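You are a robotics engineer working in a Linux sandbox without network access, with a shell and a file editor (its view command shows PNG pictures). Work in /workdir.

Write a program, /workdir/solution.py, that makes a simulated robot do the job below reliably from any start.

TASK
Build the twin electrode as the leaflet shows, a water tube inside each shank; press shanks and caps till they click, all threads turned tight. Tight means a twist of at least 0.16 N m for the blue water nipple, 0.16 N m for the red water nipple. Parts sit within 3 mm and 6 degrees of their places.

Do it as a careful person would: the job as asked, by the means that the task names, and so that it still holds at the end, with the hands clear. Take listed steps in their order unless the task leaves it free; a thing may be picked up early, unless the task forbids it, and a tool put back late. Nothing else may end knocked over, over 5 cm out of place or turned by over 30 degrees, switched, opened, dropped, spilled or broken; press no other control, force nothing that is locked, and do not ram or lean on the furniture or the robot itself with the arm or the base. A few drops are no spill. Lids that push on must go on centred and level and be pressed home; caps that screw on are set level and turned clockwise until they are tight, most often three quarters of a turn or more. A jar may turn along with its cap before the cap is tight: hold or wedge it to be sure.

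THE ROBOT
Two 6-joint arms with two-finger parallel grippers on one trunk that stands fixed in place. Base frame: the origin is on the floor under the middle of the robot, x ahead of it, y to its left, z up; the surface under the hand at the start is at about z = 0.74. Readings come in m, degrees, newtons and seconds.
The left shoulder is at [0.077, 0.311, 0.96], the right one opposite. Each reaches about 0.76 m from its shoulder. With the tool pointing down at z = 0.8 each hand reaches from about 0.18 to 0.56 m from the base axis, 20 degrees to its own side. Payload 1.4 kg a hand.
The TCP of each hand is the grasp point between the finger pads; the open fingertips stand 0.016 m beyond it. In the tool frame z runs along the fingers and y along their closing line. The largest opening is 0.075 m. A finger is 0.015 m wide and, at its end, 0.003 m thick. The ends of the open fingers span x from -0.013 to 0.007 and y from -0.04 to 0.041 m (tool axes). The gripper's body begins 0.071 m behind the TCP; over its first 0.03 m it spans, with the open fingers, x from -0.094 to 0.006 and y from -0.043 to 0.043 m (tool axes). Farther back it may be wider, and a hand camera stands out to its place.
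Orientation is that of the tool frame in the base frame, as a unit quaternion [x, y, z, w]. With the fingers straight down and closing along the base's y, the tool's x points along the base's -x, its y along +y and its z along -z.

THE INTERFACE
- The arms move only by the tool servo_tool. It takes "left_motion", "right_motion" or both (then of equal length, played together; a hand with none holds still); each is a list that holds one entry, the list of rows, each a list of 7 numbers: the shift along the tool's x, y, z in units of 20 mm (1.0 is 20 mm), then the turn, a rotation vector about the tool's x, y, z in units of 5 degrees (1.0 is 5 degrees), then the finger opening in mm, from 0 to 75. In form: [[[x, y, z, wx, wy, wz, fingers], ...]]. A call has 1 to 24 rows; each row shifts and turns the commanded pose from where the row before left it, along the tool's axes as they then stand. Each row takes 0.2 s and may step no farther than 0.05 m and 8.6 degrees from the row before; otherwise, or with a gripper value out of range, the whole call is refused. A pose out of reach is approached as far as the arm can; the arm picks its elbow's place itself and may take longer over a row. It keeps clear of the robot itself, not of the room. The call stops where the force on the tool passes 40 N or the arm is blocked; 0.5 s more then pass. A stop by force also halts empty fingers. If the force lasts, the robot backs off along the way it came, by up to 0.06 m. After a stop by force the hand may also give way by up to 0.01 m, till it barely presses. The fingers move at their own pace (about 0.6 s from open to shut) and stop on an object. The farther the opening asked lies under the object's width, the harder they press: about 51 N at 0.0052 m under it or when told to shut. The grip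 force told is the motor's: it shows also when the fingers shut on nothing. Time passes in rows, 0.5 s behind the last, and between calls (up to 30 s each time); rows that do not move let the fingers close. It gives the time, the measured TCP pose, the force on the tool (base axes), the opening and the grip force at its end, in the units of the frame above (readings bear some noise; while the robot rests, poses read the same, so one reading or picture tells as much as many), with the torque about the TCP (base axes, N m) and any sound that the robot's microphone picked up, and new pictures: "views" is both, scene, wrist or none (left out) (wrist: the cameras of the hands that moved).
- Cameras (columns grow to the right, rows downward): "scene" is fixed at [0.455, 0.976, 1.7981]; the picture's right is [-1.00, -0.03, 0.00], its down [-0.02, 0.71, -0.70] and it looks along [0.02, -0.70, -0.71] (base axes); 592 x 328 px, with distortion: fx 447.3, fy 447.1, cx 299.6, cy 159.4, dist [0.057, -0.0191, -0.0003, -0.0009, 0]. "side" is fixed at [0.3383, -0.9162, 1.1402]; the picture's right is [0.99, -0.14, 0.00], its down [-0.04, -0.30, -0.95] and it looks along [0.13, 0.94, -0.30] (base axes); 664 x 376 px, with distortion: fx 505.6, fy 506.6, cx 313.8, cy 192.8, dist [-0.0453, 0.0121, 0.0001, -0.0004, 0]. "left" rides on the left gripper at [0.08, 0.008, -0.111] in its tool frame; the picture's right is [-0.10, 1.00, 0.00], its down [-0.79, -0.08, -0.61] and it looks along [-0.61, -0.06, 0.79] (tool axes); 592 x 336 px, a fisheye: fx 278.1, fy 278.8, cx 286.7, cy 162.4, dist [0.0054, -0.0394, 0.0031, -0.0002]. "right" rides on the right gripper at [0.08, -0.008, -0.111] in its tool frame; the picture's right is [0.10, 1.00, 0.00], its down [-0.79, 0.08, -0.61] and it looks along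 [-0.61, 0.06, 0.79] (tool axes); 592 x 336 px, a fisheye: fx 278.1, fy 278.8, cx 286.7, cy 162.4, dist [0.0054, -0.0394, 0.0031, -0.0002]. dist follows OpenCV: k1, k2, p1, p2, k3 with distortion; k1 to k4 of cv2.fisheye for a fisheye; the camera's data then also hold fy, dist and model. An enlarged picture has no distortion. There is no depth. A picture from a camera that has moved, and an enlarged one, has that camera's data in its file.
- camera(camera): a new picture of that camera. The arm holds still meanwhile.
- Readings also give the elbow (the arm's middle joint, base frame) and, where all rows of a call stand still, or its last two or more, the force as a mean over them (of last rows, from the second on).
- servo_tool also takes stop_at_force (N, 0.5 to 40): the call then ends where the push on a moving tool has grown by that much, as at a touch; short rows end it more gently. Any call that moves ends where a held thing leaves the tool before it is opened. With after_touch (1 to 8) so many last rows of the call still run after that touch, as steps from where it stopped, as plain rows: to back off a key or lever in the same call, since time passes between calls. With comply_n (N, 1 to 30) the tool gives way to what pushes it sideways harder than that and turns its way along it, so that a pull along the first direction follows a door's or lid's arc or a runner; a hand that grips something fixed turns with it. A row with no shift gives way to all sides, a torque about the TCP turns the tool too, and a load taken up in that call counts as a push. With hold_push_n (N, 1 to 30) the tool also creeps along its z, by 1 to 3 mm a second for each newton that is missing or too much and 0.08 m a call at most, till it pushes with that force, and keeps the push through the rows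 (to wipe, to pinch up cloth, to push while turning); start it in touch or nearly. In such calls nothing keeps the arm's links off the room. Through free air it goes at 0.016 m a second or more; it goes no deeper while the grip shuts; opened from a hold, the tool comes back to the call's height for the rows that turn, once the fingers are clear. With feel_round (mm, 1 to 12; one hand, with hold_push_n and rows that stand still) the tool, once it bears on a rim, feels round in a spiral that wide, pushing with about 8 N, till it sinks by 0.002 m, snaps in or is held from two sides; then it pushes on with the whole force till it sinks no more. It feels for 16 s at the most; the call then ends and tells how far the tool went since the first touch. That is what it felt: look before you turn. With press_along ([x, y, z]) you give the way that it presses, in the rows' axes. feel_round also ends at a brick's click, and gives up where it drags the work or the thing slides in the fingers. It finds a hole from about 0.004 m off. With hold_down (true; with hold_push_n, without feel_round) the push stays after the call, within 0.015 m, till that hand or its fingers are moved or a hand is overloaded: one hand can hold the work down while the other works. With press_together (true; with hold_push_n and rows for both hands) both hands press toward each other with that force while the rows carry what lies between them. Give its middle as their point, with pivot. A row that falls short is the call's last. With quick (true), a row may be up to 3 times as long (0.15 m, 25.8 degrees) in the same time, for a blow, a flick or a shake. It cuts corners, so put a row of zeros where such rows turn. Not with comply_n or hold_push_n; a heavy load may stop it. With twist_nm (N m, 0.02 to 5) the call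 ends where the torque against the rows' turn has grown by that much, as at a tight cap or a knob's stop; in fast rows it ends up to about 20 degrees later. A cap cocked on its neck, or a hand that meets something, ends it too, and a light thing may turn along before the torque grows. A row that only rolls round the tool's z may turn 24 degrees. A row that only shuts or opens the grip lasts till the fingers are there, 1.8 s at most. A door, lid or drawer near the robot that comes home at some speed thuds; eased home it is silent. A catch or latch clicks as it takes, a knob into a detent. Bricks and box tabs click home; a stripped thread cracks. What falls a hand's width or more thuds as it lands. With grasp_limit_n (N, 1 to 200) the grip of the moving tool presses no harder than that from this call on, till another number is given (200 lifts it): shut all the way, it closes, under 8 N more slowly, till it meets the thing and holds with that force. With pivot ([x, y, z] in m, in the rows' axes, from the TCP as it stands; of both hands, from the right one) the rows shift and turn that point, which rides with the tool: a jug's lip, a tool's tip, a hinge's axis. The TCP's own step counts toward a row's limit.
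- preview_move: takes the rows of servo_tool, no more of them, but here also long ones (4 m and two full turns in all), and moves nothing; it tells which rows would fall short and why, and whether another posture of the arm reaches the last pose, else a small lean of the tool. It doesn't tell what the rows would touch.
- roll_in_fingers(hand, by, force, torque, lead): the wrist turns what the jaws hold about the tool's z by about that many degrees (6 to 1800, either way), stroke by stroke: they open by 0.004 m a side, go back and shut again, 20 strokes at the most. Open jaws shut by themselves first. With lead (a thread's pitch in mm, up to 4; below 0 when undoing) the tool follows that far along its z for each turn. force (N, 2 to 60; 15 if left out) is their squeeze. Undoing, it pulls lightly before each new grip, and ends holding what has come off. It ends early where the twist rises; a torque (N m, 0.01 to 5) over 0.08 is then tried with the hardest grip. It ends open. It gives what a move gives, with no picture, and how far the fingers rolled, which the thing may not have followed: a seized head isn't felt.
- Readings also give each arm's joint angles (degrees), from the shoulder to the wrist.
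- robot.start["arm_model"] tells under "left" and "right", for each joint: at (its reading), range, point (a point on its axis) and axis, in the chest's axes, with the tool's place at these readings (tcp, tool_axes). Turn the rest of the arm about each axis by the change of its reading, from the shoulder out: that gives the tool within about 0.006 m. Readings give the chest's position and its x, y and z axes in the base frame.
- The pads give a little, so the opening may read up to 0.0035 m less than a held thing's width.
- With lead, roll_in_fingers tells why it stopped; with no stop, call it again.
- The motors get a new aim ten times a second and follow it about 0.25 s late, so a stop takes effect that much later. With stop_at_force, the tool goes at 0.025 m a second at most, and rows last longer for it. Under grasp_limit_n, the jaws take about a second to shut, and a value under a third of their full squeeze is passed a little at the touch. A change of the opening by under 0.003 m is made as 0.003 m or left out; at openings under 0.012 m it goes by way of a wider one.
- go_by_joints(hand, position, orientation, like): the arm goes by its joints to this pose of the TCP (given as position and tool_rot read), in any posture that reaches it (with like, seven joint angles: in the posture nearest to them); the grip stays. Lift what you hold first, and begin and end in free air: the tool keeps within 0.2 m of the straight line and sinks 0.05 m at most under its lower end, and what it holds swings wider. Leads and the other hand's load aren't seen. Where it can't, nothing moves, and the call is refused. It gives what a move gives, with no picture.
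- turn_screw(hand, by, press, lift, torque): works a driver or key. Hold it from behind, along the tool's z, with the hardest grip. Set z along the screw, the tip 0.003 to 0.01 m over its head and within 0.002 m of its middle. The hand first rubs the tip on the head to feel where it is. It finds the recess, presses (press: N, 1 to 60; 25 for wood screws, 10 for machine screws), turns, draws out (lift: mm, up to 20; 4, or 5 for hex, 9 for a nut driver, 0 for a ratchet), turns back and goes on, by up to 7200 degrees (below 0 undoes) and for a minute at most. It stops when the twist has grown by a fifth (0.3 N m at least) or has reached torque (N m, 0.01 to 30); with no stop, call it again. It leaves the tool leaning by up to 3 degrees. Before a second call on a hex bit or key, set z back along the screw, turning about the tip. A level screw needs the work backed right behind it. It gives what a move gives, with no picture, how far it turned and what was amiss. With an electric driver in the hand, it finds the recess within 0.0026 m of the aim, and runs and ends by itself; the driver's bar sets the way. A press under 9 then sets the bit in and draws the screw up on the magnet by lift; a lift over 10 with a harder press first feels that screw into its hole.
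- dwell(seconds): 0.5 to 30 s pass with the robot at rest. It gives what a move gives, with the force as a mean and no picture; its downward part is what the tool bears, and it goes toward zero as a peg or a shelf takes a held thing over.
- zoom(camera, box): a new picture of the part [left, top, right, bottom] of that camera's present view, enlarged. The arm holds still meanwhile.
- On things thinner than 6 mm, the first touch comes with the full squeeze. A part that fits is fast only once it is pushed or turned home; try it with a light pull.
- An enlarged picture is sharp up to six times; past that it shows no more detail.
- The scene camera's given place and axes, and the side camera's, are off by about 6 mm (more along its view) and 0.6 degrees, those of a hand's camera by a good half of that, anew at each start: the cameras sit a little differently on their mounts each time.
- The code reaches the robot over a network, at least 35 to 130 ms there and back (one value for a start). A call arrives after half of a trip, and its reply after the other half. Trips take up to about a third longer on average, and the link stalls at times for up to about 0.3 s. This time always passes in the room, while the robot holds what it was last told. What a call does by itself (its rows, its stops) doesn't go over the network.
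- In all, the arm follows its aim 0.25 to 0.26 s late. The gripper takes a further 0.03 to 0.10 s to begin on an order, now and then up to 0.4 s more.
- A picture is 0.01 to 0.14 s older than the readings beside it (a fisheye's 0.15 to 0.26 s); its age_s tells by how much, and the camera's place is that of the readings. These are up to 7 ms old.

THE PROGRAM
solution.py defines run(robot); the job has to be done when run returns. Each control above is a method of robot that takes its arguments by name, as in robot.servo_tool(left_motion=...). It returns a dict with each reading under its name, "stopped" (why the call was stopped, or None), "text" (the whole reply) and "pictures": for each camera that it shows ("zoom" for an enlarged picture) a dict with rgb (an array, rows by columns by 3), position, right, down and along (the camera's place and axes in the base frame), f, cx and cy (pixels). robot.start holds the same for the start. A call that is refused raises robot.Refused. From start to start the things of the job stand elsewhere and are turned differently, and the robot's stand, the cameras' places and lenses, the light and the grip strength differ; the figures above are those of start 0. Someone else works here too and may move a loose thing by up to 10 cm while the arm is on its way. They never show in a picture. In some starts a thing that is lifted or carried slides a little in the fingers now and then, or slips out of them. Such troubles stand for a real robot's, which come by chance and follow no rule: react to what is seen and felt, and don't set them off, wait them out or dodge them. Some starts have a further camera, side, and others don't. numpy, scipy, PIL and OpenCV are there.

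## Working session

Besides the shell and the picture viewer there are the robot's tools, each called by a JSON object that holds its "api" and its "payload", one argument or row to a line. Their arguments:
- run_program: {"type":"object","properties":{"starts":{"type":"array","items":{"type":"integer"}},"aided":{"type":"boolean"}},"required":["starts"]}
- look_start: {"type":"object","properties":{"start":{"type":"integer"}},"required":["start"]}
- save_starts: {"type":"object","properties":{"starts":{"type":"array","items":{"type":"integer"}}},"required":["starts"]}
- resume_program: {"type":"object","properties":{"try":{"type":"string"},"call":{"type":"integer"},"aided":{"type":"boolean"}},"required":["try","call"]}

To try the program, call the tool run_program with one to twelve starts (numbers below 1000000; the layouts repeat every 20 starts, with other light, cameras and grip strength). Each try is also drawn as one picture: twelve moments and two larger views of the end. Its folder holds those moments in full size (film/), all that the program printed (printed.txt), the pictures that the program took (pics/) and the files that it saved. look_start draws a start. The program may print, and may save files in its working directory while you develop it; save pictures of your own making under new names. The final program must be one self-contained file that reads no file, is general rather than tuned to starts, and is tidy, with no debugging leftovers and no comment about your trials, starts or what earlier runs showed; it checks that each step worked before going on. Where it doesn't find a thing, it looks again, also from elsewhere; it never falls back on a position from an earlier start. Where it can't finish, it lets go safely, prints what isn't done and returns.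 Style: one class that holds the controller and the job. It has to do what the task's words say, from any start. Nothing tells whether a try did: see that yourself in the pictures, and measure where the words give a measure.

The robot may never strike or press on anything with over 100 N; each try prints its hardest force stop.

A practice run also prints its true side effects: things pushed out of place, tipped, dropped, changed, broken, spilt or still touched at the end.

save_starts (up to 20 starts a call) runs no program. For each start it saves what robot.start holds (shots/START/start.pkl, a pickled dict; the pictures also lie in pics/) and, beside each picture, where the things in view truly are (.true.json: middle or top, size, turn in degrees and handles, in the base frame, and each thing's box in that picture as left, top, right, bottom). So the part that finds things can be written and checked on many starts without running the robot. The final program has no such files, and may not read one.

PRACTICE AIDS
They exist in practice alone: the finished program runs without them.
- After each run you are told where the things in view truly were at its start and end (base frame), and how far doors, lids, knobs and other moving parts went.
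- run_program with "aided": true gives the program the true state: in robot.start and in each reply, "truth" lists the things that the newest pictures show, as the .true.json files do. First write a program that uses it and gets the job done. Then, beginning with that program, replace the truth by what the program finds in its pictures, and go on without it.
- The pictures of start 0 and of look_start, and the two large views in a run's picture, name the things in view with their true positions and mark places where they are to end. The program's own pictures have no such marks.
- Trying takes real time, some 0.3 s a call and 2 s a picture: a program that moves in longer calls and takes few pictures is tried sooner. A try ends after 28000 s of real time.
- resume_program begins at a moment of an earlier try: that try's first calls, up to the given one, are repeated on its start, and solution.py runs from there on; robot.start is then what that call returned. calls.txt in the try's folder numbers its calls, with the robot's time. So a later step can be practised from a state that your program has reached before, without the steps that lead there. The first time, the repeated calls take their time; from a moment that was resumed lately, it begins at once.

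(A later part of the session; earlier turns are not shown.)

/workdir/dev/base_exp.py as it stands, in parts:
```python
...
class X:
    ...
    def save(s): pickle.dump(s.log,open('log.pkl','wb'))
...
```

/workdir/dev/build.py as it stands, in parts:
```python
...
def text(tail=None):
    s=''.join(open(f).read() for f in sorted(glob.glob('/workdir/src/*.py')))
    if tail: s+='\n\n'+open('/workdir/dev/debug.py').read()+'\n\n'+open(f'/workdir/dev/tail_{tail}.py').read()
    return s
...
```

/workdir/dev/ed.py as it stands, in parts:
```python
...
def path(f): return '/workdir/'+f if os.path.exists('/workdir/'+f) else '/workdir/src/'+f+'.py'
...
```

```bash
cd /workdir; sed -n 1,60p solution.py; grep -n "    def " solution.py | wc -l; sed -n 2020,2116p solution.py
```

```text
"""Builds the twin electrode with two soft arms, guided by their cameras.

Lengths are in mm and angles in degrees. The world frame is the base frame, moved up to the table top.
A pose is a 4 x 4 matrix. A part's frame has its origin in the middle of its lower end and z along its axis.
"""
import itertools
import math
import re
from types import SimpleNamespace as Record

import cv2
import numpy as np
from scipy.optimize import least_squares
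from scipy.spatial import ConvexHull
from scipy.spatial.transform import Rotation

RAD = math.pi / 180
TABLE = np.array([0.0, 0.0, 740.0])
HANDS = ('left', 'right')

# The arm: for each joint its place in the frame of the joint before, and its axis.
SHOULDERS = {'left': (60, 300, 220), 'right': (60, -300, 220)}
JOINTS = (((0, 0, 0), 2), ((20, 0, 0), 1), ((0, 0, 264), 1), ((-60, 0, 245), 1), ((0, 0, 74), 0), ((0, 0, 0), 2))
TCP = np.array([44.0, 0.0, 166.3])
LOWEST = np.array([-120, -60, 32, -83, -83, -113])
HIGHEST = np.array([120, 110, 168, 83, 83, 113])
STIFFNESS = np.array([75, 75, 80, 14, 14, 14]) * 1000 * RAD     # N mm per degree
SHAKE = np.array([0.6, 1, -1, 1, 1, 1])       # a way to shake the joints that moves the TCP little
MOST_TRIM = np.array([12, 12, 12, 3, 3, 3])

# The grip. TILTS are the angles that the fingers may make with a part's axis.
TILTS = (-58, -50, -42, -34, -20, -10, 0, 10, 18, 26, 34, 42, 48, 53, 57, 63, 70, 80, 90)
PAD = 2.5               # how far the middle of the finger pads lies beside the TCP
APPROACH = 40.0         # the straight way along the fingers, to a part and away from it
STEP_UP = np.array([0.0, 0.0, 15.0])

# The holder, in its own frame: x away from the robot, y toward the blue end.
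HOLDER_TOP = 52.0
HOLES = {'blue': 90.0, 'long': 33.0, 'short': -33.0, 'red': -90.0}

# Each colour as a few shades: mean and spread of log(R/G), log(B/G) and log(G), taken relative to the green table.
SHADES = {
    'table': (((0.02, 0.01, -0.1), (0.05, 0.04, 0.3)), ((0.04, 0.01, -0.6), (0.07, 0.05, 0.35))),
    'red': (((1.25, 0.02, -0.85), (0.35, 0.11, 0.45)), ((1.75, -0.3, -1.65), (0.35, 0.18, 0.4))),
    'blue': (((-0.35, 0.73, -0.75), (0.2, 0.18, 0.4)), ((-0.05, 0.7, -0.2), (0.12, 0.14, 0.3))),
    'brass': (((0.5, -0.45, -0.4), (0.12, 0.18, 0.75)), ((0.27, -0.57, -0.6), (0.11, 0.2, 0.35)),
              ((0.75, -0.85, -0.5), (0.13, 0.3, 0.35))),
    'copper': (((0.58, 0.06, -0.3), (0.09, 0.05, 0.4)), ((0.3, -0.08, -0.6), (0.15, 0.07, 0.3)),
               ((0.4, 0.13, 0.3), (0.09, 0.05, 0.25)), ((0.85, -0.08, -1.1), (0.25, 0.1, 0.6))),
    'bronze': (((0.8, -0.25, -0.2), (0.09, 0.08, 0.25)), ((0.7, -0.35, -0.7), (0.25, 0.12, 0.3)),
               ((0.52, -0.06, 0.1), (0.16, 0.11, 0.35))),
    'white': (((0.34, 0.18, 0.2), (0.05, 0.04, 0.35)), ((0.23, 0.09, -0.4), (0.07, 0.05, 0.5))),
    'black': (((0.36, 0.25, -0.9), (0.05, 0.05, 0.35)), ((0.1, 0.08, -1.5), (0.17, 0.11, 0.45)),
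              ((0.32, 0.2, -0.3), (0.05, 0.04, 0.4))),
}


def pose(shift=(0, 0, 0), turn=(0, 0, 0)):
    """The pose with this place and this rotation vector."""
    matrix = np.eye(4)
163
        """Takes a loose part, or pushes it if it can not be gripped where it lies."""
        self.locate(part)
        hold = self.plan(part)
        if hold.total < math.inf:
            self.take(part, hold)
        else:
            self.shove(part, self.best_push(part))

    def place(self, arm, part):
        """Sets in the held part. A cap that is held steeply enough is pressed home at once."""
        cameras = self.set_in(arm, part)
        part.state = 'set'
        if -arm.pose[2, 2] > {'dust cap': 0.5, 'cap': 0.8}.get(part.kind, 1):
            return self.fasten(arm, part, cameras)
        self.let_go(arm)
        if part.rest == part.seat:
            self.confirm(part, cameras)
        elif self.standing_height(part, cameras, part.rest) == math.inf:
            raise RuntimeError(f'the {part.name} does not stand in its place')

    def fasten(self, arm, part, cameras):
        """Presses the held part home, lets go of it and checks it."""
        self.press_home(arm, part, cameras)
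        self.let_go(arm)
        self.confirm(part, cameras)

    def confirm(self, part, cameras):
        """Makes sure that a part, now let go, sits on its seat. If it leans, it is left to be set upright."""
        if self.standing_height(part, cameras, part.seat) == math.inf or self.erect(part) and not self.seated(part):
            raise RuntimeError(f'the {part.name} is not on its seat')
        if self.erect(part):
            part.state, part.pose = 'home', part.pose if part.kind == 'tube' else self.plumb(part, part.seat)

    def recover(self, part, again):
        """Frees the hands after a mishap and finds out what became of a part; again tells that it is not the first."""
        for arm in [arm for arm in self.arms.values() if arm.opening == 0]:
            self.relax(arm)
            if part.state == 'held' and arm.load and self.gripping(arm, part):
                if np.linalg.norm(self.off_centre(part, part.gates[0])) < 15:
                    self.glide(arm, pose((0, 0, max(0, self.hover(part) - part.pose[2, 3]))) @ arm.pose, 5)
                return self.lay_down(arm, part) if again else None
            self.let_go(arm)
        if part.state != 'loose':
            lost_at, part.state = part.pose[:3, 3], 'set'
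            if not self.stands(part):
                part.state, part.pose = 'loose', None
                self.mark_unseen(lost_at * (1, 1, 0))
                self.seek([part], 20)

    def mount(self, part):
        """Brings a part home, and starts over from where things stand if something goes wrong."""
        mishaps, clear, self.sound = [], True, None
        for _ in range(24):
            try:
                if not clear:
                    self.recover(part, mishaps[-2:] == ['held', 'held'])
                clear = True
                self.advance(part)
            except self.troubles as mishap:
                print(f'Trying again: {mishap}')
                mishaps.append(part.state)
                clear = False
            if part.state == 'home':
                return
            if len(mishaps) > 7:
                break
        raise RuntimeError(f'the {part.name} could not be mounted')

    def withdraw(self):
        """Lays down what a hand still holds and takes both hands clear."""
        for arm in self.arms.values():
            for step in ('lay down', 'open', 'rest'):
                try:
                    if step == 'lay down' and arm.load and arm.load.state == 'held' and self.gripping(arm, arm.load):
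                        self.recover(arm.load, True)
                    elif step == 'open' and arm.opening == 0:
                        self.let_go(arm)
                    elif step == 'rest':
                        self.rest(arm)
                except self.troubles as mishap:
                    print(f'While withdrawing: {mishap}')

    def build(self):
        """Does the whole job and tells what came of it."""
        try:
            self.survey()
            for part in self.parts:
                self.mount(part)
        except self.troubles as mishap:
            print(f'Stopped: {mishap}')
        self.withdraw()
        missing = [part.name for part in self.parts if part.state != 'home']
        print('Not done: ' + ', '.join(missing) if missing else 'The twin electrode is built.')


def run(robot):
    TwinElectrode(robot).build()
```

```bash
cd /workdir; mkdir -p /tmp/chk; python3 - <<'E'
from PIL import Image, ImageDraw
import glob,re,os
runs=sorted(glob.glob('runs/036_*'))
for k in range(2):
    W=Image.new('RGB',(1600,1500),'white')
    for i,d in enumerate(runs[k*6:k*6+6]):
        fs=sorted(glob.glob(d+'/pics/*_zoom.png'),key=lambda f:int(os.path.basename(f).split('_')[0]))[-4:]
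        for j,f in enumerate(fs):
            im=Image.open(f).convert('RGB'); im.thumbnail((400,250))
            ImageDraw.Draw(im).text((3,3),d[-3:]+' '+os.path.basename(f),fill='yellow')
            W.paste(im,(j*400,i*250))
    W.save(f'/tmp/chk/end{k}.png')
W=Image.new('RGB',(1920,1500),'white')
for i,d in enumerate(runs):
    im=Image.open(d+'/film.png').convert('RGB')
    print(d,im.size)
E
```

```text
runs/036_start240 (1280, 1000)
runs/036_start242 (1280, 1000)
runs/036_start243 (1280, 1000)
runs/036_start249 (1280, 1000)
runs/036_start252 (1280, 1000)
runs/036_start253 (1280, 1000)
runs/036_start255 (1280, 1000)
runs/036_start256 (1280, 1000)
runs/036_start257 (1280, 1000)
runs/036_start258 (1280, 1000)
runs/036_start259 (1280, 1000)
runs/036_start261 (1280, 1000)
```

View /tmp/chk/end0.png

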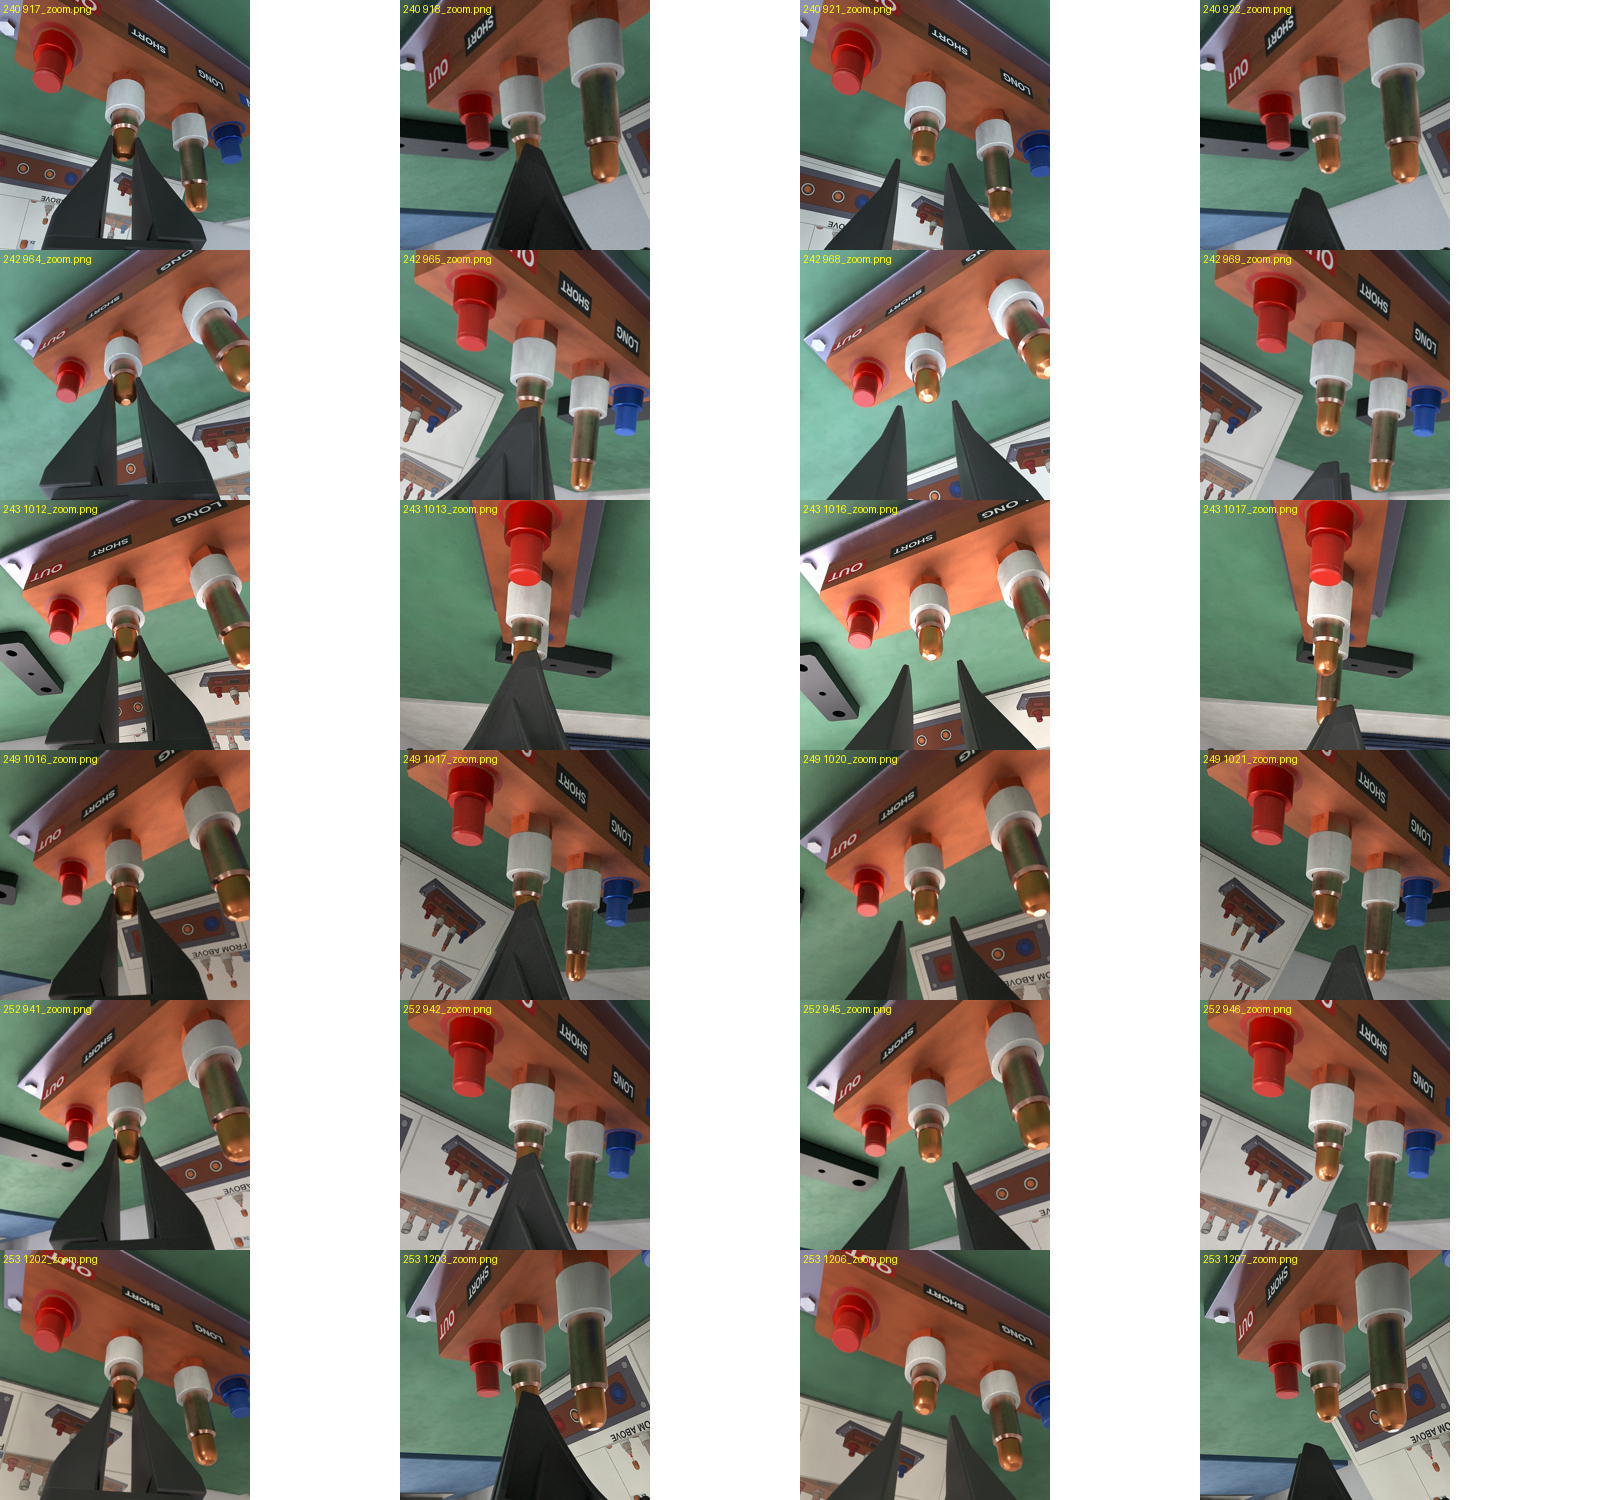

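View /tmp/chk/end1.png

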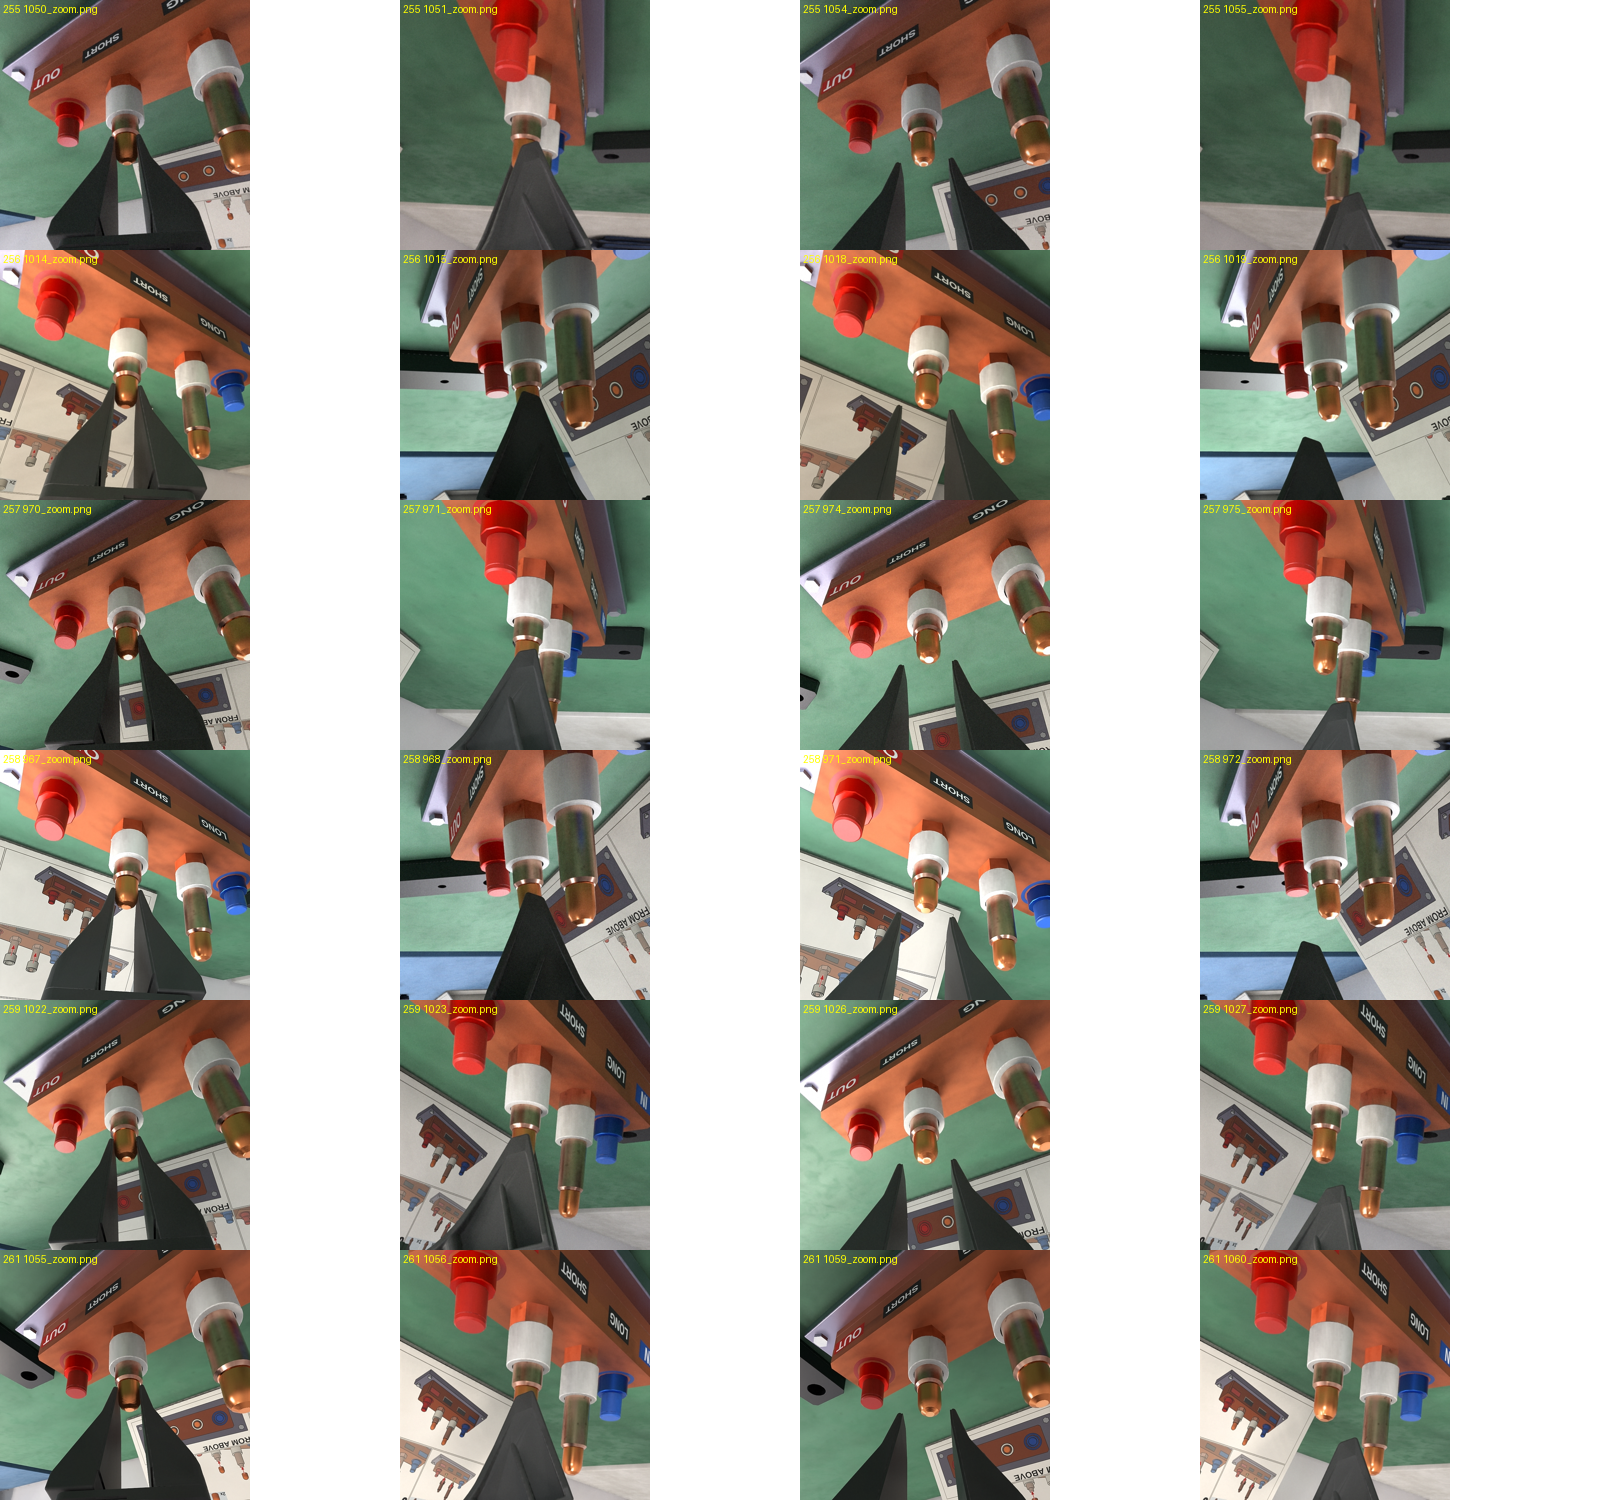

